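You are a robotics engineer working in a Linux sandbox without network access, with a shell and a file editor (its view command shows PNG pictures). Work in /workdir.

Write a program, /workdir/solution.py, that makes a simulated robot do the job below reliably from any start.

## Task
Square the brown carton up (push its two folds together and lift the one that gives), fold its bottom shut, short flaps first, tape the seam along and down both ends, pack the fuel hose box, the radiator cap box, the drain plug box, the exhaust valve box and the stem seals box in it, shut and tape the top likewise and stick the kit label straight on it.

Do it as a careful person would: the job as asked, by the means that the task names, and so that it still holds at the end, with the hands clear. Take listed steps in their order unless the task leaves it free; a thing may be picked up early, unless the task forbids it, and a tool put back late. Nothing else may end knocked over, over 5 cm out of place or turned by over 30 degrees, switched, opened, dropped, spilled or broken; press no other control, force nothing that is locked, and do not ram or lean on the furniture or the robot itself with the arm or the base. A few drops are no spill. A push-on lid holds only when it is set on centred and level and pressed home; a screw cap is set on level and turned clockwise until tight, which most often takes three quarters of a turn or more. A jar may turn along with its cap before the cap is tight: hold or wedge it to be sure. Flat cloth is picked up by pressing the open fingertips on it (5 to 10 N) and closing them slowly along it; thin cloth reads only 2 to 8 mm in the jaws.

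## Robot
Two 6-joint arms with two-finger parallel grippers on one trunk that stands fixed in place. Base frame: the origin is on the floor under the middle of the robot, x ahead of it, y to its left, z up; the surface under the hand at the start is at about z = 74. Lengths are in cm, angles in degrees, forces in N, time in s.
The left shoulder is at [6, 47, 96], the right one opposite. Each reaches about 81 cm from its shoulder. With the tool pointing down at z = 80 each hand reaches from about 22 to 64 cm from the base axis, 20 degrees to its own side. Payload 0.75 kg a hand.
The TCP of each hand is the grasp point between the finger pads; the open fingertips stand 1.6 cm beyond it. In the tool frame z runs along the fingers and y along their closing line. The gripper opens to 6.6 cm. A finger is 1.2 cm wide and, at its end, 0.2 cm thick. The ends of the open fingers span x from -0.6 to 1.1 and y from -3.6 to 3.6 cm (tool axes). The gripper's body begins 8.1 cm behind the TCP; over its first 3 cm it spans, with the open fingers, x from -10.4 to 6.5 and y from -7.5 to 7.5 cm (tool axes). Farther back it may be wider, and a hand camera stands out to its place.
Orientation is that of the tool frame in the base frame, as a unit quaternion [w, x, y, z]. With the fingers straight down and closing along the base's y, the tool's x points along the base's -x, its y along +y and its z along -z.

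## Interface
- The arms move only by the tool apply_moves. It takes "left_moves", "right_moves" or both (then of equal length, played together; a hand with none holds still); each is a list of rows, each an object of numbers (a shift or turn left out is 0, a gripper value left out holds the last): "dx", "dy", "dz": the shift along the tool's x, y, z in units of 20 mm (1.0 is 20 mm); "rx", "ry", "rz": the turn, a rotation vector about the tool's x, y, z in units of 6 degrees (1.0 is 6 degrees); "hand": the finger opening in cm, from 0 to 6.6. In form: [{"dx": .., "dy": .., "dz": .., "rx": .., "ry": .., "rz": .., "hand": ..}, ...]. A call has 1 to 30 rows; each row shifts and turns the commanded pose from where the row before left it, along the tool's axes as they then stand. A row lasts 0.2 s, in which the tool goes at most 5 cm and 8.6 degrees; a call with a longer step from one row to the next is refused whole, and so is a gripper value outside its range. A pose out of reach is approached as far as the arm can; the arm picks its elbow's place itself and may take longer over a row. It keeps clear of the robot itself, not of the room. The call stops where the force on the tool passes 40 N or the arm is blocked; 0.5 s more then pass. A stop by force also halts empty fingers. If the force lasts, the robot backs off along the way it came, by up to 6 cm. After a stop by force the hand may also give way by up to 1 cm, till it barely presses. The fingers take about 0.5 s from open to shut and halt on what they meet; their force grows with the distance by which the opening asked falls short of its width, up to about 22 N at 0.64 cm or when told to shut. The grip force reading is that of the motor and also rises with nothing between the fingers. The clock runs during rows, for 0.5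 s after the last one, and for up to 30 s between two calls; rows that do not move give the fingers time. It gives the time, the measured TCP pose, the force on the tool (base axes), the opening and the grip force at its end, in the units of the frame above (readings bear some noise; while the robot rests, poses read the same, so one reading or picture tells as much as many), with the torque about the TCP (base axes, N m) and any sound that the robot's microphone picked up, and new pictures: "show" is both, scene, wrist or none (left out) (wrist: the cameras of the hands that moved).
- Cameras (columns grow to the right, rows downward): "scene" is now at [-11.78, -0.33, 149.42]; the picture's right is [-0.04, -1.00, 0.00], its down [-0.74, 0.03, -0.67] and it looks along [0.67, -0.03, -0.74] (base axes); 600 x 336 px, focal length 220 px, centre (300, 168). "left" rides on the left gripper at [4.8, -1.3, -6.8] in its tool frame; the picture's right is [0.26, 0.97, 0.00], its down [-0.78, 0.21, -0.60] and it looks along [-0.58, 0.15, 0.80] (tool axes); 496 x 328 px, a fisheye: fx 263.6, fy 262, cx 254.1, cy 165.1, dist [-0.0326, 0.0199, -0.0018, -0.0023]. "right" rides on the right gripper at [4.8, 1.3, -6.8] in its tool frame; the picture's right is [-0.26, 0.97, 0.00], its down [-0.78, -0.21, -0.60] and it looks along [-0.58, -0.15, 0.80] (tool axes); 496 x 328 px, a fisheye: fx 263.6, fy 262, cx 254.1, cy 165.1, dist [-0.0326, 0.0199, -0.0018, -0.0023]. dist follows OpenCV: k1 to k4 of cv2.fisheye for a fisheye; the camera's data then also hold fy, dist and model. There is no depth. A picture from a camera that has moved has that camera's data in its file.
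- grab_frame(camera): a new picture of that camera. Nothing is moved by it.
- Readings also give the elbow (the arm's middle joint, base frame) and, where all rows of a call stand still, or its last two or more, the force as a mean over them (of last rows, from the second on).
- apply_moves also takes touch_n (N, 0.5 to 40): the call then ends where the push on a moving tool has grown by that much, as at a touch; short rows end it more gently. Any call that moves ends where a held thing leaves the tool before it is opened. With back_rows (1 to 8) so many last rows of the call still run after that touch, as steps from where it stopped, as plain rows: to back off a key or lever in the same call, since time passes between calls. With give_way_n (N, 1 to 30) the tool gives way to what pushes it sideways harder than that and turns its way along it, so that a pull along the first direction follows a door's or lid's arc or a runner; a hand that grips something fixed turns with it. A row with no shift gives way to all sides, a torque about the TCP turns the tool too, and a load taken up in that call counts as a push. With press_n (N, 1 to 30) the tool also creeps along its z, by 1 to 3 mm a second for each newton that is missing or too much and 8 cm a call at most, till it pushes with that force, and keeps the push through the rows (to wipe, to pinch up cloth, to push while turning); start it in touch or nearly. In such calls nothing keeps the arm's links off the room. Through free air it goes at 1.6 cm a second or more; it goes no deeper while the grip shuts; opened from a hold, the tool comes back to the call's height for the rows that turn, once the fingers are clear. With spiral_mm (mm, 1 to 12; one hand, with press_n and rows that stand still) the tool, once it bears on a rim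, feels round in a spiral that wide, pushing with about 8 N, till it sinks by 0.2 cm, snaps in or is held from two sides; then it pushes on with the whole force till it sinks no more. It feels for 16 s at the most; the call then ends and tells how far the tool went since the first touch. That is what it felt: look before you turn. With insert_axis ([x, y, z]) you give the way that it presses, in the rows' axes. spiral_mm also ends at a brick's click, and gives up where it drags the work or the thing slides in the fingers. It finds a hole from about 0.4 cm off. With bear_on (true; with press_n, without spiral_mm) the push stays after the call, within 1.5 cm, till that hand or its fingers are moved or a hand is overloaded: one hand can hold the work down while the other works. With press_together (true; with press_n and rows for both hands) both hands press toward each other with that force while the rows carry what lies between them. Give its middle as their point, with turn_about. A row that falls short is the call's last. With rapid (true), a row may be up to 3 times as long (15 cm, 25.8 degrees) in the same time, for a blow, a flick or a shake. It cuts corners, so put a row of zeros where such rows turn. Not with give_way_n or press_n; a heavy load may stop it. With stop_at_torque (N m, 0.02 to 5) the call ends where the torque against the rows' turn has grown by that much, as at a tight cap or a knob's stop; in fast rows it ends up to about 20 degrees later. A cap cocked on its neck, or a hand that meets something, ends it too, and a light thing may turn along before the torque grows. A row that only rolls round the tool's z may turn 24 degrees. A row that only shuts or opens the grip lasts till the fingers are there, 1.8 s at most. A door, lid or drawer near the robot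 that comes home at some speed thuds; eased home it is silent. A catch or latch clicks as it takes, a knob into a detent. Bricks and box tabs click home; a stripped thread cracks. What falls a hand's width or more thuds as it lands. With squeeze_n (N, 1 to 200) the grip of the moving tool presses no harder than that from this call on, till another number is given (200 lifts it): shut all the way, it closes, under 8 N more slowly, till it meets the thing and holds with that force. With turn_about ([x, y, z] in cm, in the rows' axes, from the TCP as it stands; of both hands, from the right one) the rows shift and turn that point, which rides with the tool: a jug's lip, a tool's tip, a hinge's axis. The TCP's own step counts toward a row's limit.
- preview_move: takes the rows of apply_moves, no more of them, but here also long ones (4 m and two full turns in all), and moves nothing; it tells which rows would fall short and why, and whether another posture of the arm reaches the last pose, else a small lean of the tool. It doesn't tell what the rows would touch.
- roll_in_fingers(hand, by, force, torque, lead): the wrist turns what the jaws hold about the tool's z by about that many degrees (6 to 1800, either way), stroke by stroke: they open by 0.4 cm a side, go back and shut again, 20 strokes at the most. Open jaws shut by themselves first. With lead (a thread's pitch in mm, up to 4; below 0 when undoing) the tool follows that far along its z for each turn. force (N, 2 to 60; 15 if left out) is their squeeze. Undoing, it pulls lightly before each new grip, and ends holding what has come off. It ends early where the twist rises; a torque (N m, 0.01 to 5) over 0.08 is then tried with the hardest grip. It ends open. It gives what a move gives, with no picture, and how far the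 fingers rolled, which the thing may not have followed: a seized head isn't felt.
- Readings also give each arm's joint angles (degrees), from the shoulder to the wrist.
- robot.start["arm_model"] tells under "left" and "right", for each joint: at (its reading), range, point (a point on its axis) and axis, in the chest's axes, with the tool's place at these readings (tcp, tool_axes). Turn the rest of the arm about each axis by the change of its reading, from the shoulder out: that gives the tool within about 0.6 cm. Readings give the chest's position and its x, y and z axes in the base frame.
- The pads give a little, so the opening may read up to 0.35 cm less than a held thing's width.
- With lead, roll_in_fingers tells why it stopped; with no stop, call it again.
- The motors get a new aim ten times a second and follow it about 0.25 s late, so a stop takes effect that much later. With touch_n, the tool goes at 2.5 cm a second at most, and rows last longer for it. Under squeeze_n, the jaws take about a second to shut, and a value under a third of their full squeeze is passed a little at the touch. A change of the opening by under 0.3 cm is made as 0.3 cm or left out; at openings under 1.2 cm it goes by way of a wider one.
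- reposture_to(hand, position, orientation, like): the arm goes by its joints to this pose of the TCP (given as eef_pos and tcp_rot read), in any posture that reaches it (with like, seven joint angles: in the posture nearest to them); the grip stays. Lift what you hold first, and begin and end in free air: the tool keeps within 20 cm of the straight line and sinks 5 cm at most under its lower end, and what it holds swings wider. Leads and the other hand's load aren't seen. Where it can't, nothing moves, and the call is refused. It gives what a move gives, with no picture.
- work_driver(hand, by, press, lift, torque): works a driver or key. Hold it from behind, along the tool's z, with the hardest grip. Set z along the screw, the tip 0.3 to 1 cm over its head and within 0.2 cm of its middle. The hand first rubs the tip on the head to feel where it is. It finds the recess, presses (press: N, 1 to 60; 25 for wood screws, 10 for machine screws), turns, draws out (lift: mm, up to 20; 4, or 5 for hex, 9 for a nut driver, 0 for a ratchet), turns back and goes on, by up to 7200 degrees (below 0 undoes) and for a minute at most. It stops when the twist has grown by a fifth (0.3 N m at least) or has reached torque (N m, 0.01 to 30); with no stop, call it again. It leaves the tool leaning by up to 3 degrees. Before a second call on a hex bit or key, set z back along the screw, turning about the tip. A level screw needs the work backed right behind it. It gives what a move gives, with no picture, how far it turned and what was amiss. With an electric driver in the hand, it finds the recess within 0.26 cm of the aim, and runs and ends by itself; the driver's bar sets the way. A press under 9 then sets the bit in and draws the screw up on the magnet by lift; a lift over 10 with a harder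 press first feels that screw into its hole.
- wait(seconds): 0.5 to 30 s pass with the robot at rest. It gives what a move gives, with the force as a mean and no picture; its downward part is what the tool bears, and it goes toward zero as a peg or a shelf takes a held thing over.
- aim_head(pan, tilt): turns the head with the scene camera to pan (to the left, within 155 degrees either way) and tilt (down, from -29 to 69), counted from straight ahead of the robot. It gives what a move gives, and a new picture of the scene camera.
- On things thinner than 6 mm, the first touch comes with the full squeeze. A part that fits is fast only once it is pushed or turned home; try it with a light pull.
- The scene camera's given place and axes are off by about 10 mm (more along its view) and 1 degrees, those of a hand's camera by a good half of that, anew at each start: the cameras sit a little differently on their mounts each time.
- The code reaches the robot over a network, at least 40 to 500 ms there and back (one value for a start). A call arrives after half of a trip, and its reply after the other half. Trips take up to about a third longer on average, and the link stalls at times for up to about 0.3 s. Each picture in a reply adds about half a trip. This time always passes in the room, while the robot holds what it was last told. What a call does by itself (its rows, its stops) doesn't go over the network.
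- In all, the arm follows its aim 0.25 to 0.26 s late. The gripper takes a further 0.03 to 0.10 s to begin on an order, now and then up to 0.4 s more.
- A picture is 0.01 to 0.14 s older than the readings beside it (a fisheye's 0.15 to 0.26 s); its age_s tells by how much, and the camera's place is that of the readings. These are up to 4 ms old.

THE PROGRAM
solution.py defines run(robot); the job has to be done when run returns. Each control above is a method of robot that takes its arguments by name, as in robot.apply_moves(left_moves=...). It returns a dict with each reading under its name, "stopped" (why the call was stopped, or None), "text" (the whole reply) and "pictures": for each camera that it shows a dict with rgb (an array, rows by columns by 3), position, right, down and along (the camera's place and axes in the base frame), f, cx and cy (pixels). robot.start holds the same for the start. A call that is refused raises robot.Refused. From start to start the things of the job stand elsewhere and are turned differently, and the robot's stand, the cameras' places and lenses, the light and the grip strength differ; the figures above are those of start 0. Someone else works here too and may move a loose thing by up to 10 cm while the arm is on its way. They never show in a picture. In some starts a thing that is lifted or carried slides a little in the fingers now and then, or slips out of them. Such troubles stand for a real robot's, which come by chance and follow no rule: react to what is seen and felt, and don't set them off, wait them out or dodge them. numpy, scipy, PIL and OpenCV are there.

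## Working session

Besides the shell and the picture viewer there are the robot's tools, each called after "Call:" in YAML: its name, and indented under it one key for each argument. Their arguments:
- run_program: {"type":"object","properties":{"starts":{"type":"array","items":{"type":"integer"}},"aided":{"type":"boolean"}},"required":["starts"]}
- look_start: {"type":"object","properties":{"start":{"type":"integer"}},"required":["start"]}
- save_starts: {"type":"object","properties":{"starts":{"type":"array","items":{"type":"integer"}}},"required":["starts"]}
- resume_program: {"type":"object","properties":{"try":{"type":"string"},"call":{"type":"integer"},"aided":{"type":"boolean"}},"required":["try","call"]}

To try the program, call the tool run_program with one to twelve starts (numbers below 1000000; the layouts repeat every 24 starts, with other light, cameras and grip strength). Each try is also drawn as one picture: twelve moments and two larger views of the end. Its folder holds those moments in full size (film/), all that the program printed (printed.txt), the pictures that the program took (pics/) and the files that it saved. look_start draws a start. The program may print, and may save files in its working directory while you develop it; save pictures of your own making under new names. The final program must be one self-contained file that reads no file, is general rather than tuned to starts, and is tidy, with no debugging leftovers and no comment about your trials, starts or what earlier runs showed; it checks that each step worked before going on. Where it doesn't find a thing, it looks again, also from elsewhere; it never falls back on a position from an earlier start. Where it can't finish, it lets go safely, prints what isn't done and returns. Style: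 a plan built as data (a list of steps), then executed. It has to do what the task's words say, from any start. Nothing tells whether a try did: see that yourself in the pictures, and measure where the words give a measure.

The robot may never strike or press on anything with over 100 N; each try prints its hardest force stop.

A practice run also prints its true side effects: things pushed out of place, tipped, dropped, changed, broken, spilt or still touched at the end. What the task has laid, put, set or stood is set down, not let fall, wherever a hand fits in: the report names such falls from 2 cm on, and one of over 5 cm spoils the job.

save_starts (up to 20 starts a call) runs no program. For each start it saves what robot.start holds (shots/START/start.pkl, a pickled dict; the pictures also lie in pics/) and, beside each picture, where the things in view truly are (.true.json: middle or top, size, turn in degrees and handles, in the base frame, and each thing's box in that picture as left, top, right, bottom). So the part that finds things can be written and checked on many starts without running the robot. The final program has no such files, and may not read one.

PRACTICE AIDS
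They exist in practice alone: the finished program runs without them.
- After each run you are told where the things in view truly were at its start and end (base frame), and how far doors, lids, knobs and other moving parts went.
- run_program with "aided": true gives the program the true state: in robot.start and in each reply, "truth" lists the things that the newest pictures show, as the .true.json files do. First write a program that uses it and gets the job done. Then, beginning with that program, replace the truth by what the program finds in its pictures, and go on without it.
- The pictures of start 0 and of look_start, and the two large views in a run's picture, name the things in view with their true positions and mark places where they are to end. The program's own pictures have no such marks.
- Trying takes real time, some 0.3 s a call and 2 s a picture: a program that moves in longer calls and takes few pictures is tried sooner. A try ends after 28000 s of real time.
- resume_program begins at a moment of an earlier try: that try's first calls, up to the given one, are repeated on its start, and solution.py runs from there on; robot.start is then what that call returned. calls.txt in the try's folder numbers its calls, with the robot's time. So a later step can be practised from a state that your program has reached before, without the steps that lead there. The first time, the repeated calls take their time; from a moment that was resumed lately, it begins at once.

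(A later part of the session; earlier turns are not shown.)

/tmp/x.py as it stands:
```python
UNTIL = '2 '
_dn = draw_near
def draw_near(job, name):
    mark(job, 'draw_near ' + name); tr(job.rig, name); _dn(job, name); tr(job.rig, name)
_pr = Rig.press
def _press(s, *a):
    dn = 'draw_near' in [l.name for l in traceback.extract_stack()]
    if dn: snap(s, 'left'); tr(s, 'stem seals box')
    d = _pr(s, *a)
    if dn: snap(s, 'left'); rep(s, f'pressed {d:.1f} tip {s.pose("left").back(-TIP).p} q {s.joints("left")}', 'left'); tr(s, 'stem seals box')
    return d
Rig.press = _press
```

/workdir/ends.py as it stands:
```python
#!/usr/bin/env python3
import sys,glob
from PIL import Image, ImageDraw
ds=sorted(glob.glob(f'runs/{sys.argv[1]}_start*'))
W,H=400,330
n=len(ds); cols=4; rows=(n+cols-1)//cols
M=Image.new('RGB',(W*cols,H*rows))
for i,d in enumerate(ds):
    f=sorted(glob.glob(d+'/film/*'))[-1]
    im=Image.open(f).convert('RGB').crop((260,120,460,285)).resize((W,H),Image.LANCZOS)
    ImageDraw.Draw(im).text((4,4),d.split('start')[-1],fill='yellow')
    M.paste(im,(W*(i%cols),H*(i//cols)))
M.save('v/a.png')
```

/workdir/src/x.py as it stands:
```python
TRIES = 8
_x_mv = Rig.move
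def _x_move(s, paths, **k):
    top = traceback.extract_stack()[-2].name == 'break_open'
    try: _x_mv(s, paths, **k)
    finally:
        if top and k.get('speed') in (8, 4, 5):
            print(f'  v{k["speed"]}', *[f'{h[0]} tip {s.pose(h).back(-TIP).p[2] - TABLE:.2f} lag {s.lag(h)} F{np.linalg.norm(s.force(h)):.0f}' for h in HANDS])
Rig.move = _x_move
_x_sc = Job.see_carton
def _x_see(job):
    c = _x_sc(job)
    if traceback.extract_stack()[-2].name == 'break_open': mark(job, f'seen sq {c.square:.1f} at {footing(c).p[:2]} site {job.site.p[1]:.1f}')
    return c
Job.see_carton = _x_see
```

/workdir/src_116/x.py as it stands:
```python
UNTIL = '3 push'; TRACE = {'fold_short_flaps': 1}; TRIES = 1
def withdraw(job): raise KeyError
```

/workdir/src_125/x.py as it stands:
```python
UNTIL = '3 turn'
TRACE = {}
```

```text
truly, at the start (base frame, cm): fuel hose box middle [46.8, 26.3, 76.0], turned 100.0 degrees; brown carton inside top [44.0, 0.8, 82.8], turned -107.0 degrees; radiator cap box middle [36.1, 25.5, 76.0], turned 144.0 degrees; drain plug box middle [27.8, 8.2, 75.3], turned -81.0 degrees; exhaust valve box middle [40.3, 43.5, 75.4], turned -132.0 degrees; stem seals box middle [56.1, 30.3, 75.1], turned -82.0 degrees; kit label middle [50.9, -39.8, 81.5], turned -87.0 degrees; brown carton left bottom flap middle [40.7, 5.5, 74.9], turned to 0.0 degrees (shut 90.0, open 0.0); brown carton front bottom flap middle [39.3, 2.2, 74.2], turned to 0.0 degrees (shut 90.0, open 0.0); brown carton back bottom flap middle [34.4, -14.0, 75.2], turned to 0.0 degrees (shut 90.0, open 0.0); brown carton left wall middle [49.3, 2.9, 74.9], turned to 2.0 degrees (shut 90.0, open 0.0); brown carton back wall middle [43.4, -16.7, 75.2], turned to 178.0 degrees (shut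 90.0, open 0.0); brown carton left top flap middle [57.9, 0.3, 74.9], turned to 0.0 degrees (shut 90.0, open 0.0); brown carton front top flap middle [57.3, -3.1, 74.2], turned to 0.0 degrees (shut 90.0, open 0.0); brown carton back top flap middle [52.4, -19.4, 75.2], turned to 0.0 degrees (shut 90.0, open 0.0)
truly, at the end (base frame, cm): brown carton middle [39.4, -2.5, 79.2], turned -39.0 degrees; fuel hose box middle [32.5, -9.5, 76.5], turned -129.0 degrees; brown carton inside top [33.9, -9.2, 74.8], turned -39.0 degrees; radiator cap box middle [27.9, -5.5, 79.3], turned -130.0 degrees; drain plug box middle [27.9, -5.6, 76.0], turned 49.0 degrees; exhaust valve box middle [36.0, -12.2, 76.0], turned -129.0 degrees; stem seals box middle [33.0, -9.9, 79.6], turned 50.0 degrees; kit label middle [30.9, -12.6, 84.5], turned -130.0 degrees; brown carton back top flap middle [31.6, -13.0, 84.3], turned to 90.1 degrees (shut 90.0, open 0.0); brown carton right top flap middle [40.2, -14.5, 83.9], turned to 89.9 degrees (shut 90.0, open 0.0); brown carton back wall middle [28.9, -16.3, 79.2], turned to 92.2 degrees (shut 90.0, open 0.0); brown carton right wall middle [43.6, -17.1, 79.2], turned to 87.8 degrees (shut 90.0, open 0.0); red tape gun middle [34.2, -52.6, 76.9], turned 76.0 degrees; brown carton front top flap middle [36.7, -5.8, 84.3], turned to 90.2 degrees (shut 90.0, open 0.0); brown carton left top flap middle [28.2, -4.3, 83.9], turned to 89.9 degrees (shut 90.0, open 0.0); brown carton back bottom flap middle [31.6, -13.0, 74.2], turned to 90.0 degrees (shut 90.0, open 0.0)
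truly, parts that move: brown carton left bottom flap turns from 90 (shut) to 0 (open) degrees: 0 at the start, -11.2 to 165 on the way, 89.7 at the end; brown carton front bottom flap turns from 90 (shut) to 0 (open) degrees: 0 at the start, -1.5 to 90.6 on the way, 90 at the end; brown carton back bottom flap turns from 90 (shut) to 0 (open) degrees: 0 at the start, -5.1 to 90.5 on the way, 90 at the end; brown carton left wall turns from 90 (shut) to 0 (open) degrees: 2 at the start, 2 to 110.2 on the way, 87.8 at the end; brown carton back wall turns from 90 (shut) to 0 (open) degrees: 178 at the start, 69.8 to 178 on the way, 92.2 at the end; brown carton left top flap turns from 90 (shut) to 0 (open) degrees: 0 at the start, -62.4 to 95.5 on the way, 89.9 at the end; brown carton front top flap turns from 90 (shut) to 0 (open) degrees: 0 at the start, -59.2 to 90.3 on the way, 90.2 at the end; brown carton back top flap turns from 90 (shut) to 0 (open) degrees: 0 at the start, -59.6 to 90.3 on the way, 90.1 at the end

start 6041: the program ran to its end; ended at 1037 s after 549 calls; force stops 0; side effects: none; picture: runs/160_start6041/film.png
truly, at the start (base frame, cm): brown carton middle [43.5, 8.5, 74.2], turned -90.0 degrees; fuel hose box middle [51.4, 30.1, 76.0], turned 20.0 degrees; brown carton inside top [39.0, 8.5, 82.8], turned -90.0 degrees; radiator cap box middle [38.2, 49.3, 76.0], turned 33.0 degrees; drain plug box middle [32.3, 27.0, 75.3], turned 145.0 degrees; exhaust valve box middle [54.2, 45.5, 75.4], turned -31.0 degrees; stem seals box middle [42.6, 40.5, 75.1], turned 1.0 degrees; kit label middle [58.5, -40.5, 81.5], turned -90.0 degrees; brown carton back bottom flap middle [34.1, -8.5, 75.2], turned to 0.0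 degrees (shut 90.0, open 0.0); brown carton back wall middle [43.5, -8.5, 75.2], turned to 178.0 degrees (shut 90.0, open 0.0); brown carton front bottom flap middle [34.1, 8.5, 74.2], turned to 0.0 degrees (shut 90.0, open 0.0); brown carton left bottom flap middle [34.5, 12.0, 74.9], turned to 0.0 degrees (shut 90.0, open 0.0); brown carton left wall middle [43.5, 12.0, 74.9], turned to 2.0 degrees (shut 90.0, open 0.0); brown carton back top flap middle [52.9, -8.5, 75.2], turned to 0.0 degrees (shut 90.0, open 0.0); brown carton front top flap middle [52.9, 8.5, 74.2], turned to 0.0 degrees (shut 90.0, open 0.0); brown carton left top flap middle [52.5, 12.0, 74.9], turned to 0.0 degrees (shut 90.0, open 0.0)
truly, at the end (base frame, cm): brown carton middle [39.8, -1.8, 79.2], turned -37.0 degrees; fuel hose box middle [33.3, -8.8, 76.3], turned 54.0 degrees; brown carton inside top [34.6, -8.7, 74.8], turned -37.0 degrees; radiator cap box middle [28.2, -5.2, 79.3], turned 53.0 degrees; drain plug box middle [28.7, -5.3, 76.0], turned -125.0 degrees; exhaust valve box middle [37.8, -11.4, 76.1], turned 54.0 degrees; stem seals box middle [33.8, -8.8, 79.4], turned 54.0 degrees; kit label middle [32.2, -12.4, 84.5], turned -127.0 degrees; red tape gun middle [37.3, -40.4, 76.9], turned 94.0 degrees; brown carton back top flap middle [32.4, -12.5, 84.3], turned to 90.2 degrees (shut 90.0, open 0.0); brown carton back wall middle [29.9, -16.0, 79.2], turned to 91.8 degrees (shut 90.0, open 0.0); brown carton right top flap middle [41.1, -13.7, 83.5], turned to 95.7 degrees (shut 90.0, open 0.0); brown carton right wall middle [44.6, -16.1, 79.2], turned to 88.2 degrees (shut 90.0, open 0.0); brown carton front top flap middle [37.2, -5.2, 84.3], turned to 90.2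 degrees (shut 90.0, open 0.0); brown carton left top flap middle [28.6, -4.1, 83.9], turned to 90.0 degrees (shut 90.0, open 0.0); brown carton back bottom flap middle [32.4, -12.5, 74.2], turned to 90.0 degrees (shut 90.0, open 0.0)
truly, parts that move: brown carton back bottom flap turns from 90 (shut) to 0 (open) degrees: 0 at the start, -4.4 to 90.5 on the way, 90 at the end; brown carton back wall turns from 90 (shut) to 0 (open) degrees: 178 at the start, 66.4 to 178 on the way, 91.8 at the end; brown carton front bottom flap turns from 90 (shut) to 0 (open) degrees: 0 at the start, -1.5 to 90.5 on the way, 90 at the end; brown carton left bottom flap turns from 90 (shut) to 0 (open) degrees: 0 at the start, -11 to 165.5 on the way, 89.7 at the end; brown carton left wall turns from 90 (shut) to 0 (open) degrees: 2 at the start, 2 to 113.6 on the way, 88.2 at the end; brown carton back top flap turns from 90 (shut) to 0 (open) degrees: 0 at the start, -59.6 to 90.5 on the way, 90.2 at the end; brown carton front top flap turns from 90 (shut) to 0 (open) degrees: 0 at the start, -58.2 to 90.3 on the way, 90.2 at the end; brown carton left top flap turns from 90 (shut) to 0 (open) degrees: 0 at the start, -64.4 to 95.2 on the way, 90 at the end

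start 6042: the program ran to its end; ended at 1194 s after 581 calls; force stops 0; side effects: none; picture: runs/160_start6042/film.png
truly, at the start (base frame, cm): brown carton middle [42.1, -4.1, 74.2], turned -102.0 degrees; fuel hose box middle [41.8, 16.7, 76.0], turned -81.0 degrees; brown carton inside top [37.7, -3.1, 82.8], turned -102.0 degrees; radiator cap box middle [42.1, 41.9, 76.0], turned -43.0 degrees; drain plug box middle [29.7, 20.1, 75.3], turned -92.0 degrees; exhaust valve box middle [61.1, 29.2, 75.4], turned 88.0 degrees; stem seals box middle [42.6, 29.2, 75.1], turned 171.0 degrees; kit label middle [61.6, -45.8, 81.5], turned -77.0 degrees; brown carton front bottom flap middle [32.9, -2.1, 74.2], turned to 0.0 degrees (shut 90.0, open 0.0); brown carton back bottom flap middle [29.3, -18.7, 75.2], turned to 0.0 degrees (shut 90.0, open 0.0); brown carton left bottom flap middle [34.0, 1.3, 74.9], turned to 0.0 degrees (shut 90.0, open 0.0); brown carton back wall middle [38.4, -20.7, 75.2], turned to 178.0 degrees (shut 90.0, open 0.0); brown carton left wall middle [42.8, -0.6, 74.9], turned to 2.0 degrees (shut 90.0, open 0.0); brown carton front top flap middle [51.2, -6.1, 74.2], turned to 0.0 degrees (shut 90.0, open 0.0); brown carton left top flap middle [51.6, -2.5, 74.9], turned to 0.0 degrees (shut 90.0, open 0.0); brown carton back top flap middle [47.6, -22.7, 75.2], turned to 0.0 degrees (shut 90.0, open 0.0)
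truly, at the end (base frame, cm): brown carton middle [41.0, -2.9, 79.2], turned -40.0 degrees; fuel hose box middle [33.8, -9.8, 76.5], turned -130.0 degrees; brown carton inside top [35.4, -9.6, 74.8], turned -40.0 degrees; radiator cap box middle [29.2, -5.6, 79.3], turned 50.0 degrees; drain plug box middle [29.5, -5.4, 76.0], turned 50.0 degrees; exhaust valve box middle [37.5, -12.3, 76.0], turned -128.0 degrees; stem seals box middle [34.7, -9.8, 79.6], turned -130.0 degrees; kit label middle [32.6, -12.9, 84.5], turned -131.0 degrees; brown carton back top flap middle [33.0, -13.2, 84.3], turned to 89.8 degrees (shut 90.0, open 0.0); brown carton right top flap middle [41.6, -14.9, 83.5], turned to 95.9 degrees (shut 90.0, open 0.0); brown carton back wall middle [30.2, -16.5, 79.2], turned to 91.6 degrees (shut 90.0, open 0.0); brown carton right wall middle [44.9, -17.5, 79.2], turned to 88.4 degrees (shut 90.0, open 0.0); red tape gun middle [40.3, -50.6, 76.9], turned 99.0 degrees; brown carton front top flap middle [38.2, -6.2, 84.3], turned to 90.2 degrees (shut 90.0, open 0.0); brown carton left top flap middle [29.6, -4.6, 83.9], turned to 89.9 degrees (shut 90.0, open 0.0); brown carton back bottom flap middle [33.0, -13.2, 74.2], turned to 90.0 degrees (shut 90.0, open 0.0)
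truly, parts that move: brown carton front bottom flap turns from 90 (shut) to 0 (open) degrees: 0 at the start, -3.1 to 90.5 on the way, 90 at the end; brown carton back bottom flap turns from 90 (shut) to 0 (open) degrees: 0 at the start, -4.8 to 90.5 on the way, 90 at the end; brown carton left bottom flap turns from 90 (shut) to 0 (open) degrees: 0 at the start, -10.8 to 163.4 on the way, 89.7 at the end; brown carton back wall turns from 90 (shut) to 0 (open) degrees: 178 at the start, 70.6 to 178 on the way, 91.6 at the end; brown carton left wall turns from 90 (shut) to 0 (open) degrees: 2 at the start, 2 to 109.4 on the way, 88.4 at the end; brown carton front top flap turns from 90 (shut) to 0 (open) degrees: 0 at the start, -56.9 to 90.3 on the way, 90.2 at the end; brown carton left top flap turns from 90 (shut) to 0 (open) degrees: 0 at the start, -67.3 to 95.2 on the way, 89.9 at the end; brown carton back top flap turns from 90 (shut) to 0 (open) degrees: 0 at the start, -60.6 to 90.5 on the way, 89.8 at the end
```

```bash
cd /workdir; for d in runs/160_*; do echo "== $d $(grep -c '  v8' $d/printed.txt) opens; $(grep 'seen sq' $d/printed.txt | awk '{printf "%s ", $5}') maxF $(grep '^  v[458]' $d/printed.txt | grep -o 'F[0-9]*' | tr -d F | sort -n | tail -1) $(grep -c DONE $d/printed.txt)"; grep "!!\|TROUBLE\|GAVE\|CRASH\|lean\|taped " $d/printed.txt | cut -c1-170; done; ./ends.py 160
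```

```text
== runs/160_start6025 1 opens; 2.0 55.8 31.3  maxF 17 1
   !! stop at call 157 row 22 (left hand): the arm was blocked; the commanded pose is n
   !! stop at call 160 row 11 (left hand): the arm was blocked; the commanded pose is n
TROUBLE true_up:1418 _x_move:2317 _x_move:2317 a move was stopped: stopped in row 11 (left hand): the arm was blocked; the commanded pose is now the measured
== runs/160_start6026 1 opens; 2.0 56.5 31.3  maxF 18 1
== runs/160_start6028 1 opens; 2.0 57.1 32.8  maxF 19 1
== runs/160_start6031 1 opens; 2.0 58.6 32.9  maxF 16 1
== runs/160_start6032 1 opens; 2.0 57.0 31.8  maxF 20 1
== runs/160_start6033 1 opens; 2.0 58.4 31.8  maxF 22 1
== runs/160_start6034 1 opens; 2.0 56.6 31.1  maxF 20 1
   !! stop at call 321 row 3 (left hand): the held thing left the tool; the commanded p
TROUBLE pack:1862 take_box:1208 _x_move:2317 the held thing slipped out
== runs/160_start6035 1 opens; 2.0 56.8 30.9  maxF 21 1
== runs/160_start6036 1 opens; 2.0 57.8 33.6  maxF 19 1
== runs/160_start6037 1 opens; 2.0 56.8 31.8  maxF 21 1
   !! stop at call 187 row 13 (right hand): the held thing left the tool; the commanded
TROUBLE tape_far_end:1703 stroke:2295 stroke:1693 the tape does not stick
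== runs/160_start6041 1 opens; 2.0 58.7 32.7  maxF 21 1
== runs/160_start6042 1 opens; 2.0 56.9 32.1  maxF 20 1
```

View /workdir/v/a.png

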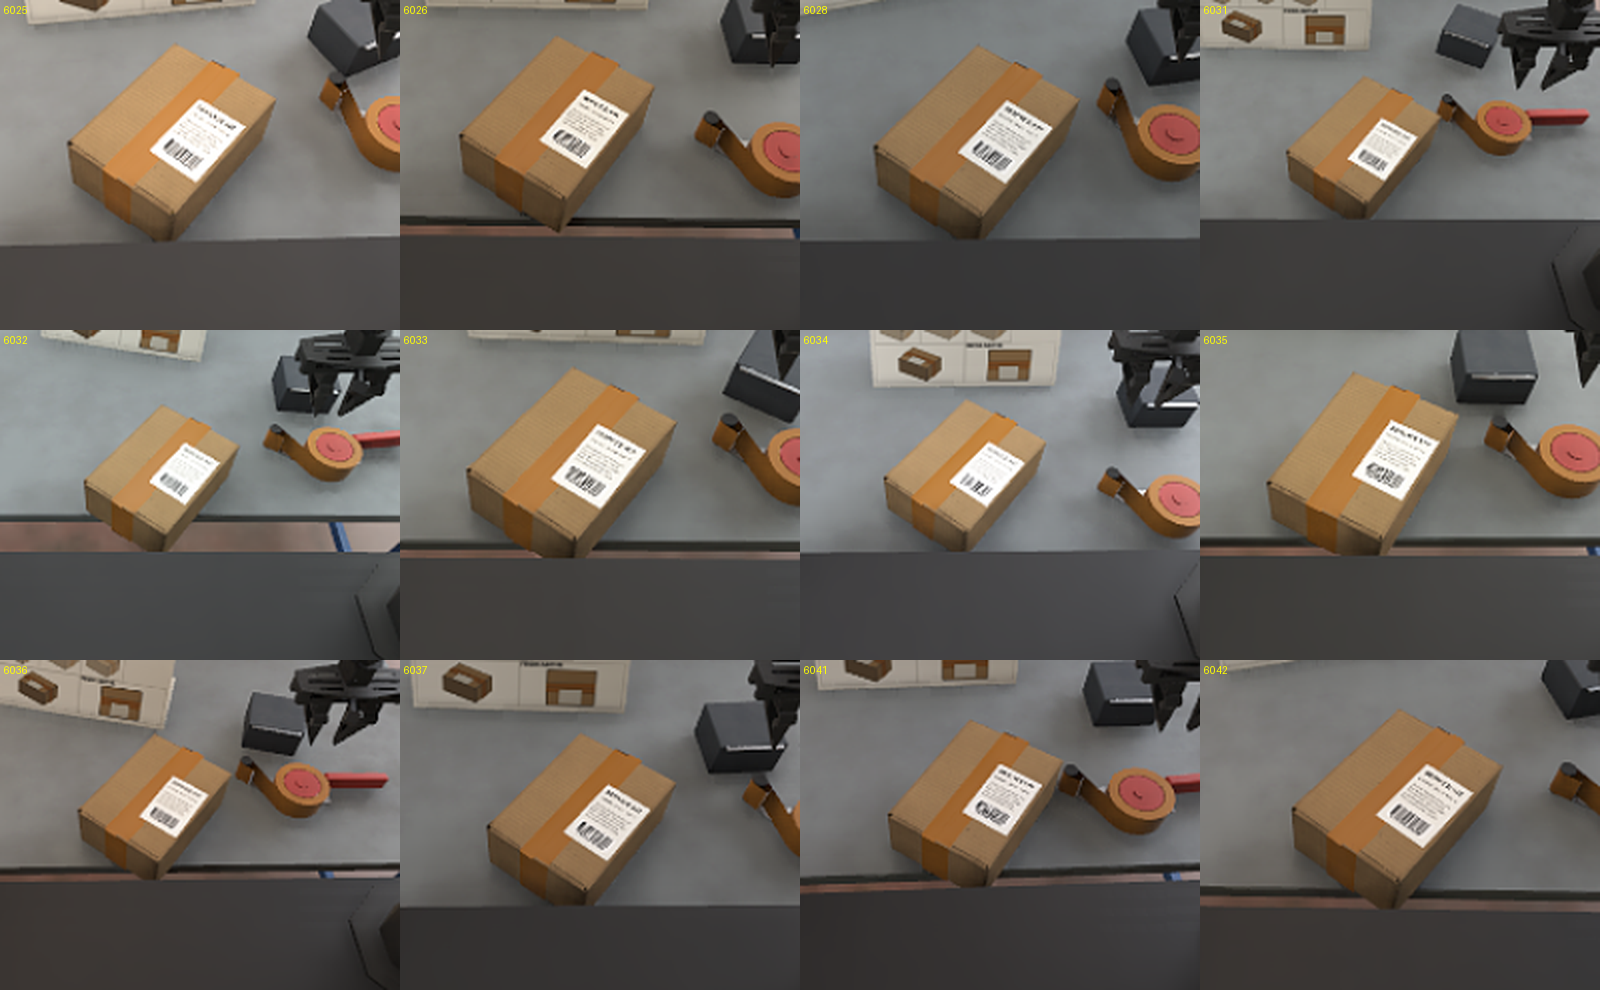

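```bash
cd /workdir && : > src/x.py && cp final.py src_131/final_160.py && cp final.py solution.py && cmp final.py solution.py && diff src_131/final_154.py solution.py; awk 'length>120' solution.py | wc -l
```

```text
1063a1064
>     off_gun = gun.p[1] + (37.5 if abs(gun.p[0] - 46) < 6 else 30)
1065c1066
<     return Pose([46, max(gun.p[1] + 30, *off_feeder, -2), TABLE])
---
>     return Pose([46, max(off_gun, *off_feeder, -2), TABLE])
1304c1305
<     lean, height = (np.interp(angle, (20, 55, 88), stages) for stages in ((10, 25, 49), (0.15, 0.8, 1.8)))
---
>     lean, height = (np.interp(angle, (20, 55, 88), stages) for stages in ((10, 25, 49), (-0.25, 0.6, 1.8)))
0
```

Call:
run_program:
  starts: [6024,6027,6029,6030,6038,6039,6040,6043,6044,6045,6046,6047]

```text
start 6024: the program ran to its end; ended at 1359 s after 602 calls; force stops 1, the hardest at 40 N; side effects: kit valve was dropped, not set down; exhaust valve box was let fall 5 cm into its place; picture: runs/161_start6024/film.png
truly, at the start (base frame, cm): brown carton middle [28.2, 3.3, 74.2], turned -86.0 degrees; fuel hose box middle [32.9, 42.8, 76.0], turned -5.0 degrees; brown carton inside top [23.7, 3.1, 82.8], turned -86.0 degrees; radiator cap box middle [38.2, 30.0, 76.0], turned -171.0 degrees; drain plug box middle [27.4, 25.6, 75.3], turned -77.0 degrees; exhaust valve box middle [51.4, -2.0, 75.4], turned -96.0 degrees; stem seals box middle [52.0, 32.1, 75.1], turned -68.0 degrees; kit label middle [43.5, -40.1, 81.5], turned -114.0 degrees; brown carton back wall middle [29.2, -13.6, 75.2], turned to 178.0 degrees (shut 90.0, open 0.0); brown carton left wall middle [28.0, 6.8, 74.9], turned to 2.0 degrees (shut 90.0, open 0.0); brown carton back bottom flap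 middle [19.9, -14.2, 75.2], turned to 0.0 degrees (shut 90.0, open 0.0); brown carton back top flap middle [38.6, -13.1, 75.2], turned to 0.0 degrees (shut 90.0, open 0.0); brown carton front bottom flap middle [18.8, 2.7, 74.2], turned to 0.0 degrees (shut 90.0, open 0.0); brown carton left bottom flap middle [19.0, 6.3, 74.9], turned to 0.0 degrees (shut 90.0, open 0.0); brown carton front top flap middle [37.5, 3.9, 74.2], turned to 0.0 degrees (shut 90.0, open 0.0); brown carton left top flap middle [36.9, 7.4, 74.9], turned to 0.0 degrees (shut 90.0, open 0.0)
truly, at the end (base frame, cm): brown carton middle [46.3, -6.0, 79.3], turned -39.0 degrees; fuel hose box middle [37.5, -14.5, 76.4], turned 51.0 degrees; brown carton inside top [40.8, -12.7, 74.8], turned -39.0 degrees; radiator cap box middle [31.7, -11.0, 79.3], turned -129.0 degrees; drain plug box middle [32.3, -11.0, 76.0], turned -129.0 degrees; exhaust valve box middle [43.9, -19.3, 76.1], turned -129.0 degrees; stem seals box middle [36.7, -15.4, 79.4], turned -127.0 degrees; kit label middle [43.5, -40.1, 81.5], turned -114.0 degrees; brown carton back top flap middle [34.8, -19.7, 88.6], turned to -6.6 degrees (shut 90.0, open 0.0); brown carton right top flap middle [47.0, -17.7, 85.2], turned to 72.6 degrees (shut 90.0, open 0.0); brown carton back wall middle [35.1, -19.3, 79.2], turned to 89.3 degrees (shut 90.0, open 0.0); red tape gun middle [28.1, -44.0, 76.9], turned 96.0 degrees; brown carton left top flap middle [34.0, -7.2, 86.4], turned to 55.6 degrees (shut 90.0, open 0.0); label feeder middle [45.9, -41.2, 77.7], turned -114.0 degrees; brown carton right wall middle [50.1, -20.3, 79.2], turned to 90.7 degrees (shut 90.0, open 0.0); brown carton front top flap middle [46.5, -5.6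, 88.6], turned to -6.0 degrees (shut 90.0, open 0.0)
truly, parts that move: brown carton back wall turns from 90 (shut) to 0 (open) degrees: 178 at the start, 68.9 to 178 on the way, 89.3 at the end; brown carton left wall turns from 90 (shut) to 0 (open) degrees: 2 at the start, 2 to 111 on the way, 90.7 at the end; brown carton back bottom flap turns from 90 (shut) to 0 (open) degrees: 0 at the start, -5.1 to 90.3 on the way, 89.9 at the end; brown carton back top flap turns from 90 (shut) to 0 (open) degrees: 0 at the start, -60.1 to 31.8 on the way, -6.6 at the end; brown carton front bottom flap turns from 90 (shut) to 0 (open) degrees: 0 at the start, -1.7 to 90.3 on the way, 89.9 at the end; brown carton left bottom flap turns from 90 (shut) to 0 (open) degrees: 0 at the start, -10 to 163.1 on the way, 89.7 at the end; brown carton front top flap turns from 90 (shut) to 0 (open) degrees: 0 at the start, -62.3 to 6.7 on the way, -6 at the end; brown carton left top flap turns from 90 (shut) to 0 (open) degrees: 0 at the start, -64.5 to 95.5 on the way, 55.6 at the end
Trouble trying to shut and tape its top: a move was stopped: stopped in row 5 (left hand): the force on the tool passed its limit at 40 N (the readings are from after the stop); the commanded pose is now the measured one.
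Trouble trying to shut and tape its top: the carton did not follow the hands.
Trouble trying to shut and tape its top: the carton did not follow the hands.
Trouble trying to shut and tape its top: the carton did not follow the hands.
Trouble trying to shut and tape its top: the carton did not follow the hands.
Trouble trying to shut and tape its top: the carton did not follow the hands.
Trouble trying to shut and tape its top: the carton did not follow the hands.
Trouble trying to shut and tape its top: the carton did not follow the hands.
Not done: shut and tape its top; lay the label on it; press the label on; put the tape gun back.

start 6027: the program ran to its end; ended at 1149 s after 583 calls; force stops 0; side effects: none; picture: runs/161_start6027/film.png
truly, at the start (base frame, cm): brown carton middle [38.8, 0.4, 74.2], turned -76.0 degrees; fuel hose box middle [40.0, 21.4, 76.0], turned -174.0 degrees; brown carton inside top [34.5, -0.6, 82.8], turned -76.0 degrees; radiator cap box middle [31.7, 35.6, 76.0], turned 22.0 degrees; drain plug box middle [61.4, 11.3, 75.3], turned 73.0 degrees; exhaust valve box middle [54.6, 27.9, 75.4], turned 59.0 degrees; stem seals box middle [44.1, 43.0, 75.1], turned -155.0 degrees; kit label middle [48.5, -48.3, 81.5], turned -82.0 degrees; brown carton back bottom flap middle [33.8, -18.3, 75.2], turned to 0.0 degrees (shut 90.0, open 0.0); brown carton back wall middle [42.9, -16.1, 75.2], turned to 178.0 degrees (shut 90.0, open 0.0); brown carton front bottom flap middle [29.7, -1.8, 74.2], turned to 0.0 degrees (shut 90.0, open 0.0); brown carton left bottom flap middle [29.2, 1.7, 74.9], turned to 0.0 degrees (shut 90.0, open 0.0); brown carton left top flap middle [46.7, 6.0, 74.9], turned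 to 0.0 degrees (shut 90.0, open 0.0); brown carton left wall middle [37.9, 3.8, 74.9], turned to 2.0 degrees (shut 90.0, open 0.0); brown carton back top flap middle [52.0, -13.8, 75.2], turned to 0.0 degrees (shut 90.0, open 0.0); brown carton front top flap middle [47.9, 2.7, 74.2], turned to 0.0 degrees (shut 90.0, open 0.0)
truly, at the end (base frame, cm): brown carton middle [39.9, -2.3, 79.2], turned -39.0 degrees; fuel hose box middle [33.2, -9.1, 76.5], turned -129.0 degrees; brown carton inside top [34.4, -9.0, 74.8], turned -39.0 degrees; radiator cap box middle [28.4, -5.1, 79.3], turned 51.0 degrees; drain plug box middle [28.4, -5.1, 76.0], turned -131.0 degrees; exhaust valve box middle [36.7, -11.6, 76.0], turned 51.0 degrees; stem seals box middle [33.6, -9.7, 79.6], turned -130.0 degrees; kit label middle [31.2, -12.7, 84.5], turned -131.0 degrees; brown carton back top flap middle [32.0, -12.8, 84.3], turned to 89.9 degrees (shut 90.0, open 0.0); brown carton right top flap middle [40.6, -14.3, 83.4], turned to 97.4 degrees (shut 90.0, open 0.0); brown carton back wall middle [29.3, -16.1, 79.2], turned to 91.9 degrees (shut 90.0, open 0.0); brown carton right wall middle [44.0, -16.9, 79.2], turned to 88.1 degrees (shut 90.0, open 0.0); red tape gun middle [32.2, -52.4, 76.9], turned 94.0 degrees; brown carton front top flap middle [37.1, -5.7, 84.3], turned to 90.2 degrees (shut 90.0, open 0.0); brown carton left top flap middle [28.6, -4.1, 83.9], turned to 89.9 degrees (shut 90.0, open 0.0); brown carton back bottom flap middle [32.0, -12.8, 74.2], turned to 90.0 degrees (shut 90.0, open 0.0)
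truly, parts that move: brown carton back bottom flap turns from 90 (shut) to 0 (open) degrees: 0 at the start, -5.1 to 90.5 on the way, 90 at the end; brown carton back wall turns from 90 (shut) to 0 (open) degrees: 178 at the start, 73.7 to 178 on the way, 91.9 at the end; brown carton front bottom flap turns from 90 (shut) to 0 (open) degrees: 0 at the start, -1.6 to 90.5 on the way, 90 at the end; brown carton left bottom flap turns from 90 (shut) to 0 (open) degrees: 0 at the start, -10.8 to 165.6 on the way, 89.7 at the end; brown carton left top flap turns from 90 (shut) to 0 (open) degrees: 0 at the start, -66.8 to 94.7 on the way, 89.9 at the end; brown carton left wall turns from 90 (shut) to 0 (open) degrees: 2 at the start, 2 to 106.3 on the way, 88.1 at the end; brown carton back top flap turns from 90 (shut) to 0 (open) degrees: 0 at the start, -60.4 to 90.5 on the way, 89.9 at the end; brown carton front top flap turns from 90 (shut) to 0 (open) degrees: 0 at the start, -57.4 to 90.3 on the way, 90.2 at the end
The job is done.

start 6029: the program ran to its end; ended at 1367 s after 609 calls; force stops 0; side effects: none; picture: runs/161_start6029/film.png
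truly, at the start (base frame, cm): brown carton middle [38.5, 8.5, 74.2], turned -90.0 degrees; fuel hose box middle [31.5, 28.2, 76.0], turned 21.0 degrees; brown carton inside top [34.0, 8.5, 82.8], turned -90.0 degrees; radiator cap box middle [42.8, 32.2, 76.0], turned 180.0 degrees; drain plug box middle [57.0, 28.3, 75.3], turned -42.0 degrees; exhaust valve box middle [46.1, 44.4, 75.4], turned -96.0 degrees; stem seals box middle [26.6, 38.4, 75.1], turned 62.0 degrees; kit label middle [53.5, -40.5, 81.5], turned -90.0 degrees; brown carton back wall middle [38.5, -8.5, 75.2], turned to 178.0 degrees (shut 90.0, open 0.0); brown carton back bottom flap middle [29.1, -8.5, 75.2], turned to 0.0 degrees (shut 90.0, open 0.0); brown carton back top flap middle [47.9, -8.5, 75.2], turned to 0.0 degrees (shut 90.0, open 0.0); brown carton front bottom flap middle [29.1, 8.5, 74.2], turned to 0.0 degrees (shut 90.0, open 0.0); brown carton left wall middle [38.5, 12.0, 74.9], turned to 2.0 degrees (shut 90.0, open 0.0); brown carton left bottom flap middle [29.5, 12.0, 74.9], turned to 0.0 degrees (shut 90.0, open 0.0); brown carton front top flap middle [47.9, 8.5, 74.2], turned to 0.0 degrees (shut 90.0, open 0.0); brown carton left top flap middle [47.5, 12.0, 74.9], turned to 0.0 degrees (shut 90.0, open 0.0)
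truly, at the end (base frame, cm): brown carton middle [40.5, -1.3, 79.2], turned -38.0 degrees; fuel hose box middle [33.5, -8.1, 76.5], turned 53.0 degrees; brown carton inside top [35.1, -8.1, 74.8], turned -38.0 degrees; radiator cap box middle [28.7, -4.4, 79.3], turned -128.0 degrees; drain plug box middle [28.5, -4.1, 76.0], turned 52.0 degrees; exhaust valve box middle [36.9, -11.1, 76.0], turned -127.0 degrees; stem seals box middle [34.0, -8.8, 79.6], turned 52.0 degrees; kit label middle [32.2, -11.5, 84.5], turned -128.0 degrees; red tape gun middle [29.5, -39.3, 76.9], turned 90.0 degrees; brown carton back top flap middle [32.7, -11.8, 84.3], turned to 90.2 degrees (shut 90.0, open 0.0); brown carton right top flap middle [41.4, -13.2, 83.9], turned to 89.9 degrees (shut 90.0, open 0.0); brown carton back wall middle [30.0, -15.2, 79.2], turned to 91.3 degrees (shut 90.0, open 0.0); brown carton right wall middle [44.8, -15.8, 79.2], turned to 88.7 degrees (shut 90.0, open 0.0); brown carton front top flap middle [37.8, -4.7, 84.3], turned to 90.2 degrees (shut 90.0, open 0.0); brown carton left top flap middle [29.1, -3.3, 83.9], turned to 89.9 degrees (shut 90.0, open 0.0); brown carton back bottom flap middle [32.7, -11.8, 74.2], turned to 90.0 degrees (shut 90.0, open 0.0)
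truly, parts that move: brown carton back wall turns from 90 (shut) to 0 (open) degrees: 178 at the start, 69.7 to 178 on the way, 91.3 at the end; brown carton back bottom flap turns from 90 (shut) to 0 (open) degrees: 0 at the start, -4.9 to 90.5 on the way, 90 at the end; brown carton back top flap turns from 90 (shut) to 0 (open) degrees: 0 at the start, -62.5 to 90.3 on the way, 90.2 at the end; brown carton front bottom flap turns from 90 (shut) to 0 (open) degrees: 0 at the start, -1.7 to 90.6 on the way, 90 at the end; brown carton left wall turns from 90 (shut) to 0 (open) degrees: 2 at the start, 2 to 110.3 on the way, 88.7 at the end; brown carton left bottom flap turns from 90 (shut) to 0 (open) degrees: 0 at the start, -10.4 to 164.8 on the way, 89.7 at the end; brown carton front top flap turns from 90 (shut) to 0 (open) degrees: 0 at the start, -64.3 to 90.3 on the way, 90.2 at the end; brown carton left top flap turns from 90 (shut) to 0 (open) degrees: 0 at the start, -67.3 to 96 on the way, 89.9 at the end
Trouble trying to pack the stem seals box: the held thing slipped out.
The job is done.

start 6030: the program ran to its end; ended at 1107 s after 584 calls; force stops 0; side effects: none; picture: runs/161_start6030/film.png
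truly, at the start (base frame, cm): brown carton middle [43.5, -1.5, 74.2], turned -90.0 degrees; fuel hose box middle [44.0, 20.5, 76.0], turned -93.0 degrees; brown carton inside top [39.0, -1.5, 82.8], turned -90.0 degrees; radiator cap box middle [34.8, 38.8, 76.0], turned -96.0 degrees; drain plug box middle [62.0, 18.9, 75.3], turned -63.0 degrees; exhaust valve box middle [52.5, 25.9, 75.4], turned 75.0 degrees; stem seals box middle [42.1, 39.4, 75.1], turned 74.0 degrees; kit label middle [58.5, -50.5, 81.5], turned -90.0 degrees; brown carton front bottom flap middle [34.1, -1.5, 74.2], turned to 0.0 degrees (shut 90.0, open 0.0); brown carton back bottom flap middle [34.1, -18.5, 75.2], turned to 0.0 degrees (shut 90.0, open 0.0); brown carton left bottom flap middle [34.5, 2.0, 74.9], turned to 0.0 degrees (shut 90.0, open 0.0); brown carton back wall middle [43.5, -18.5, 75.2], turned to 178.0 degrees (shut 90.0, open 0.0); brown carton left wall middle [43.5, 2.0, 74.9], turned to 2.0 degrees (shut 90.0, open 0.0); brown carton front top flap middle [52.9, -1.5, 74.2], turned to 0.0 degrees (shut 90.0, open 0.0); brown carton back top flap middle [52.9, -18.5, 75.2], turned to 0.0 degrees (shut 90.0, open 0.0); brown carton left top flap middle [52.5, 2.0, 74.9], turned to 0.0 degrees (shut 90.0, open 0.0)
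truly, at the end (base frame, cm): brown carton middle [40.7, -1.3, 79.2], turned -39.0 degrees; fuel hose box middle [33.0, -8.4, 76.5], turned -130.0 degrees; brown carton inside top [35.2, -8.0, 74.8], turned -39.0 degrees; radiator cap box middle [28.1, -4.3, 79.3], turned 50.0 degrees; drain plug box middle [28.4, -3.6, 76.0], turned 47.0 degrees; exhaust valve box middle [36.4, -11.1, 76.0], turned 50.0 degrees; stem seals box middle [33.5, -8.8, 79.6], turned 51.0 degrees; kit label middle [31.7, -11.0, 84.5], turned -127.0 degrees; brown carton back top flap middle [32.9, -11.7, 84.3], turned to 89.9 degrees (shut 90.0, open 0.0); brown carton right top flap middle [41.4, -13.2, 83.4], turned to 96.3 degrees (shut 90.0, open 0.0); brown carton back wall middle [30.1, -15.0, 79.2], turned to 91.8 degrees (shut 90.0, open 0.0); red tape gun middle [34.9, -49.9, 76.9], turned 91.0 degrees; brown carton right wall middle [44.8, -15.9, 79.2], turned to 88.2 degrees (shut 90.0, open 0.0); brown carton front top flap middle [38.0, -4.6, 84.3], turned to 90.2 degrees (shut 90.0, open 0.0); brown carton left top flap middle [29.4, -3.1, 83.9], turned to 90.0 degrees (shut 90.0, open 0.0); brown carton back bottom flap middle [32.9, -11.7, 74.2], turned to 90.0 degrees (shut 90.0, open 0.0)
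truly, parts that move: brown carton front bottom flap turns from 90 (shut) to 0 (open) degrees: 0 at the start, -2.9 to 90.3 on the way, 90 at the end; brown carton back bottom flap turns from 90 (shut) to 0 (open) degrees: 0 at the start, -5.4 to 90.3 on the way, 90 at the end; brown carton left bottom flap turns from 90 (shut) to 0 (open) degrees: 0 at the start, -11.8 to 163.3 on the way, 89.7 at the end; brown carton back wall turns from 90 (shut) to 0 (open) degrees: 178 at the start, 65.1 to 178 on the way, 91.8 at the end; brown carton left wall turns from 90 (shut) to 0 (open) degrees: 2 at the start, 2 to 114.9 on the way, 88.2 at the end; brown carton front top flap turns from 90 (shut) to 0 (open) degrees: 0 at the start, -59.4 to 90.3 on the way, 90.2 at the end; brown carton back top flap turns from 90 (shut) to 0 (open) degrees: 0 at the start, -60.6 to 90.5 on the way, 89.9 at the end; brown carton left top flap turns from 90 (shut) to 0 (open) degrees: 0 at the start, -62.4 to 99.6 on the way, 90 at the end
The job is done.

start 6038: the program ran to its end; ended at 1648 s after 782 calls; force stops 0; side effects: none; picture: runs/161_start6038/film.png
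truly, at the start (base frame, cm): brown carton middle [43.5, 13.5, 74.2], turned -90.0 degrees; fuel hose box middle [38.9, 54.5, 76.0], turned 36.0 degrees; brown carton inside top [39.0, 13.5, 82.8], turned -90.0 degrees; radiator cap box middle [53.1, 38.1, 76.0], turned -91.0 degrees; drain plug box middle [64.7, 33.7, 75.3], turned 153.0 degrees; exhaust valve box middle [33.4, 32.0, 75.4], turned 139.0 degrees; stem seals box middle [28.2, 46.9, 75.1], turned -84.0 degrees; kit label middle [58.5, -35.5, 81.5], turned -90.0 degrees; brown carton back bottom flap middle [34.1, -3.5, 75.2], turned to 0.0 degrees (shut 90.0, open 0.0); brown carton front bottom flap middle [34.1, 13.5, 74.2], turned to 0.0 degrees (shut 90.0, open 0.0); brown carton left bottom flap middle [34.5, 17.0, 74.9], turned to 0.0 degrees (shut 90.0, open 0.0); brown carton back wall middle [43.5, -3.5, 75.2], turned to 178.0 degrees (shut 90.0, open 0.0); brown carton left wall middle [43.5, 17.0, 74.9], turned to 2.0 degrees (shut 90.0, open 0.0); brown carton back top flap middle [52.9, -3.5, 75.2], turned to 0.0 degrees (shut 90.0, open 0.0); brown carton front top flap middle [52.9, 13.5, 74.2], turned to 0.0 degrees (shut 90.0, open 0.0); brown carton left top flap middle [52.5, 17.0, 74.9], turned to 0.0 degrees (shut 90.0, open 0.0)
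truly, at the end (base frame, cm): brown carton middle [40.0, 3.3, 79.2], turned -32.0 degrees; fuel hose box middle [34.2, -4.5, 76.5], turned 58.0 degrees; brown carton inside top [35.4, -4.1, 74.8], turned -32.0 degrees; radiator cap box middle [28.9, -1.1, 79.3], turned -122.0 degrees; drain plug box middle [29.2, -1.1, 76.0], turned -123.0 degrees; exhaust valve box middle [37.7, -6.7, 76.0], turned 60.0 degrees; stem seals box middle [34.8, -4.9, 79.6], turned 58.0 degrees; kit label middle [33.6, -8.3, 84.5], turned -122.0 degrees; red tape gun middle [36.6, -35.3, 76.9], turned 90.0 degrees; brown carton back top flap middle [33.6, -8.1, 84.3], turned to 89.9 degrees (shut 90.0, open 0.0); brown carton back wall middle [31.3, -11.7, 79.2], turned to 92.2 degrees (shut 90.0, open 0.0); brown carton right top flap middle [42.2, -8.6, 83.6], turned to 94.7 degrees (shut 90.0, open 0.0); brown carton right wall middle [45.9, -10.8, 79.2], turned to 87.8 degrees (shut 90.0, open 0.0); brown carton back bottom flap middle [33.6, -8.1, 74.2], turned to 90.0 degrees (shut 90.0, open 0.0); brown carton front top flap middle [37.7, -0.4, 84.3], turned to 90.2 degrees (shut 90.0, open 0.0); brown carton left top flap middle [29.1, 0.1, 83.9], turned to 90.0 degrees (shut 90.0, open 0.0)
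truly, parts that move: brown carton back bottom flap turns from 90 (shut) to 0 (open) degrees: 0 at the start, -4.6 to 90.4 on the way, 90 at the end; brown carton front bottom flap turns from 90 (shut) to 0 (open) degrees: 0 at the start, -2.1 to 90.5 on the way, 90 at the end; brown carton left bottom flap turns from 90 (shut) to 0 (open) degrees: 0 at the start, -14.4 to 165.3 on the way, 89.7 at the end; brown carton back wall turns from 90 (shut) to 0 (open) degrees: 178 at the start, 69.3 to 178 on the way, 92.2 at the end; brown carton left wall turns from 90 (shut) to 0 (open) degrees: 2 at the start, 2 to 110.7 on the way, 87.8 at the end; brown carton back top flap turns from 90 (shut) to 0 (open) degrees: 0 at the start, -59.6 to 90.4 on the way, 89.9 at the end; brown carton front top flap turns from 90 (shut) to 0 (open) degrees: 0 at the start, -58.9 to 90.3 on the way, 90.2 at the end; brown carton left top flap turns from 90 (shut) to 0 (open) degrees: 0 at the start, -66.9 to 98 on the way, 90 at the end
Trouble trying to shut and tape its bottom: a move was stopped: stopped in row 14 (left hand): the arm was blocked; the commanded pose is now the measured one.
Trouble trying to shut and tape its bottom: the tape does not stick.
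Trouble trying to pack the fuel hose box: the held thing slipped out.
The job is done.

start 6039: the program ran to its end; ended at 1298 s after 632 calls; force stops 0; side effects: none; picture: runs/161_start6039/film.png
truly, at the start (base frame, cm): brown carton middle [31.9, -1.6, 74.2], turned -90.0 degrees; fuel hose box middle [52.4, -8.0, 76.0], turned -119.0 degrees; brown carton inside top [27.4, -1.7, 82.8], turned -90.0 degrees; radiator cap box middle [38.9, 27.1, 76.0], turned -124.0 degrees; drain plug box middle [26.9, 20.0, 75.3], turned -76.0 degrees; exhaust valve box middle [62.4, 16.9, 75.4], turned -177.0 degrees; stem seals box middle [31.9, 42.4, 75.1], turned -74.0 degrees; kit label middle [42.2, -41.7, 81.5], turned -87.0 degrees; brown carton back wall middle [32.0, -18.6, 75.2], turned to 178.0 degrees (shut 90.0, open 0.0); brown carton left wall middle [31.9, 1.9, 74.9], turned to 2.0 degrees (shut 90.0, open 0.0); brown carton front top flap middle [41.3, -1.6, 74.2], turned to 0.0 degrees (shut 90.0, open 0.0); brown carton back top flap middle [41.4, -18.6, 75.2], turned to 0.0 degrees (shut 90.0, open 0.0); brown carton left top flap middle [40.9, 1.9, 74.9], turned to 0.0 degrees (shut 90.0, open 0.0); brown carton front bottom flap middle [22.5, -1.7, 74.2], turned to 0.0 degrees (shut 90.0, open 0.0); brown carton back bottom flap middle [22.6, -18.7, 75.2], turned to 0.0 degrees (shut 90.0, open 0.0); brown carton left bottom flap middle [22.9, 1.8, 74.9], turned to 0.0 degrees (shut 90.0, open 0.0)
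truly, at the end (base frame, cm): brown carton middle [40.7, -2.8, 79.2], turned -40.0 degrees; fuel hose box middle [33.7, -9.7, 76.5], turned 50.0 degrees; brown carton inside top [35.1, -9.4, 74.8], turned -40.0 degrees; radiator cap box middle [28.8, -5.7, 79.3], turned -130.0 degrees; drain plug box middle [29.2, -5.3, 76.0], turned 49.0 degrees; exhaust valve box middle [37.0, -12.3, 76.0], turned -130.0 degrees; stem seals box middle [34.0, -9.9, 79.6], turned 50.0 degrees; kit label middle [31.9, -12.4, 84.5], turned -128.0 degrees; brown carton back top flap middle [32.7, -13.1, 84.3], turned to 90.0 degrees (shut 90.0, open 0.0); brown carton right top flap middle [41.2, -14.8, 83.9], turned to 89.9 degrees (shut 90.0, open 0.0); brown carton back wall middle [29.9, -16.4, 79.2], turned to 91.9 degrees (shut 90.0, open 0.0); label feeder middle [44.8, -41.6, 77.7], turned -87.0 degrees; red tape gun middle [29.6, -51.4, 76.9], turned 90.0 degrees; brown carton right wall middle [44.6, -17.5, 79.2], turned to 88.1 degrees (shut 90.0, open 0.0); brown carton front top flap middle [37.9, -6.1, 84.3], turned to 90.2 degrees (shut 90.0, open 0.0); brown carton left top flap middle [29.4, -4.4, 83.9], turned to 89.9 degrees (shut 90.0, open 0.0)
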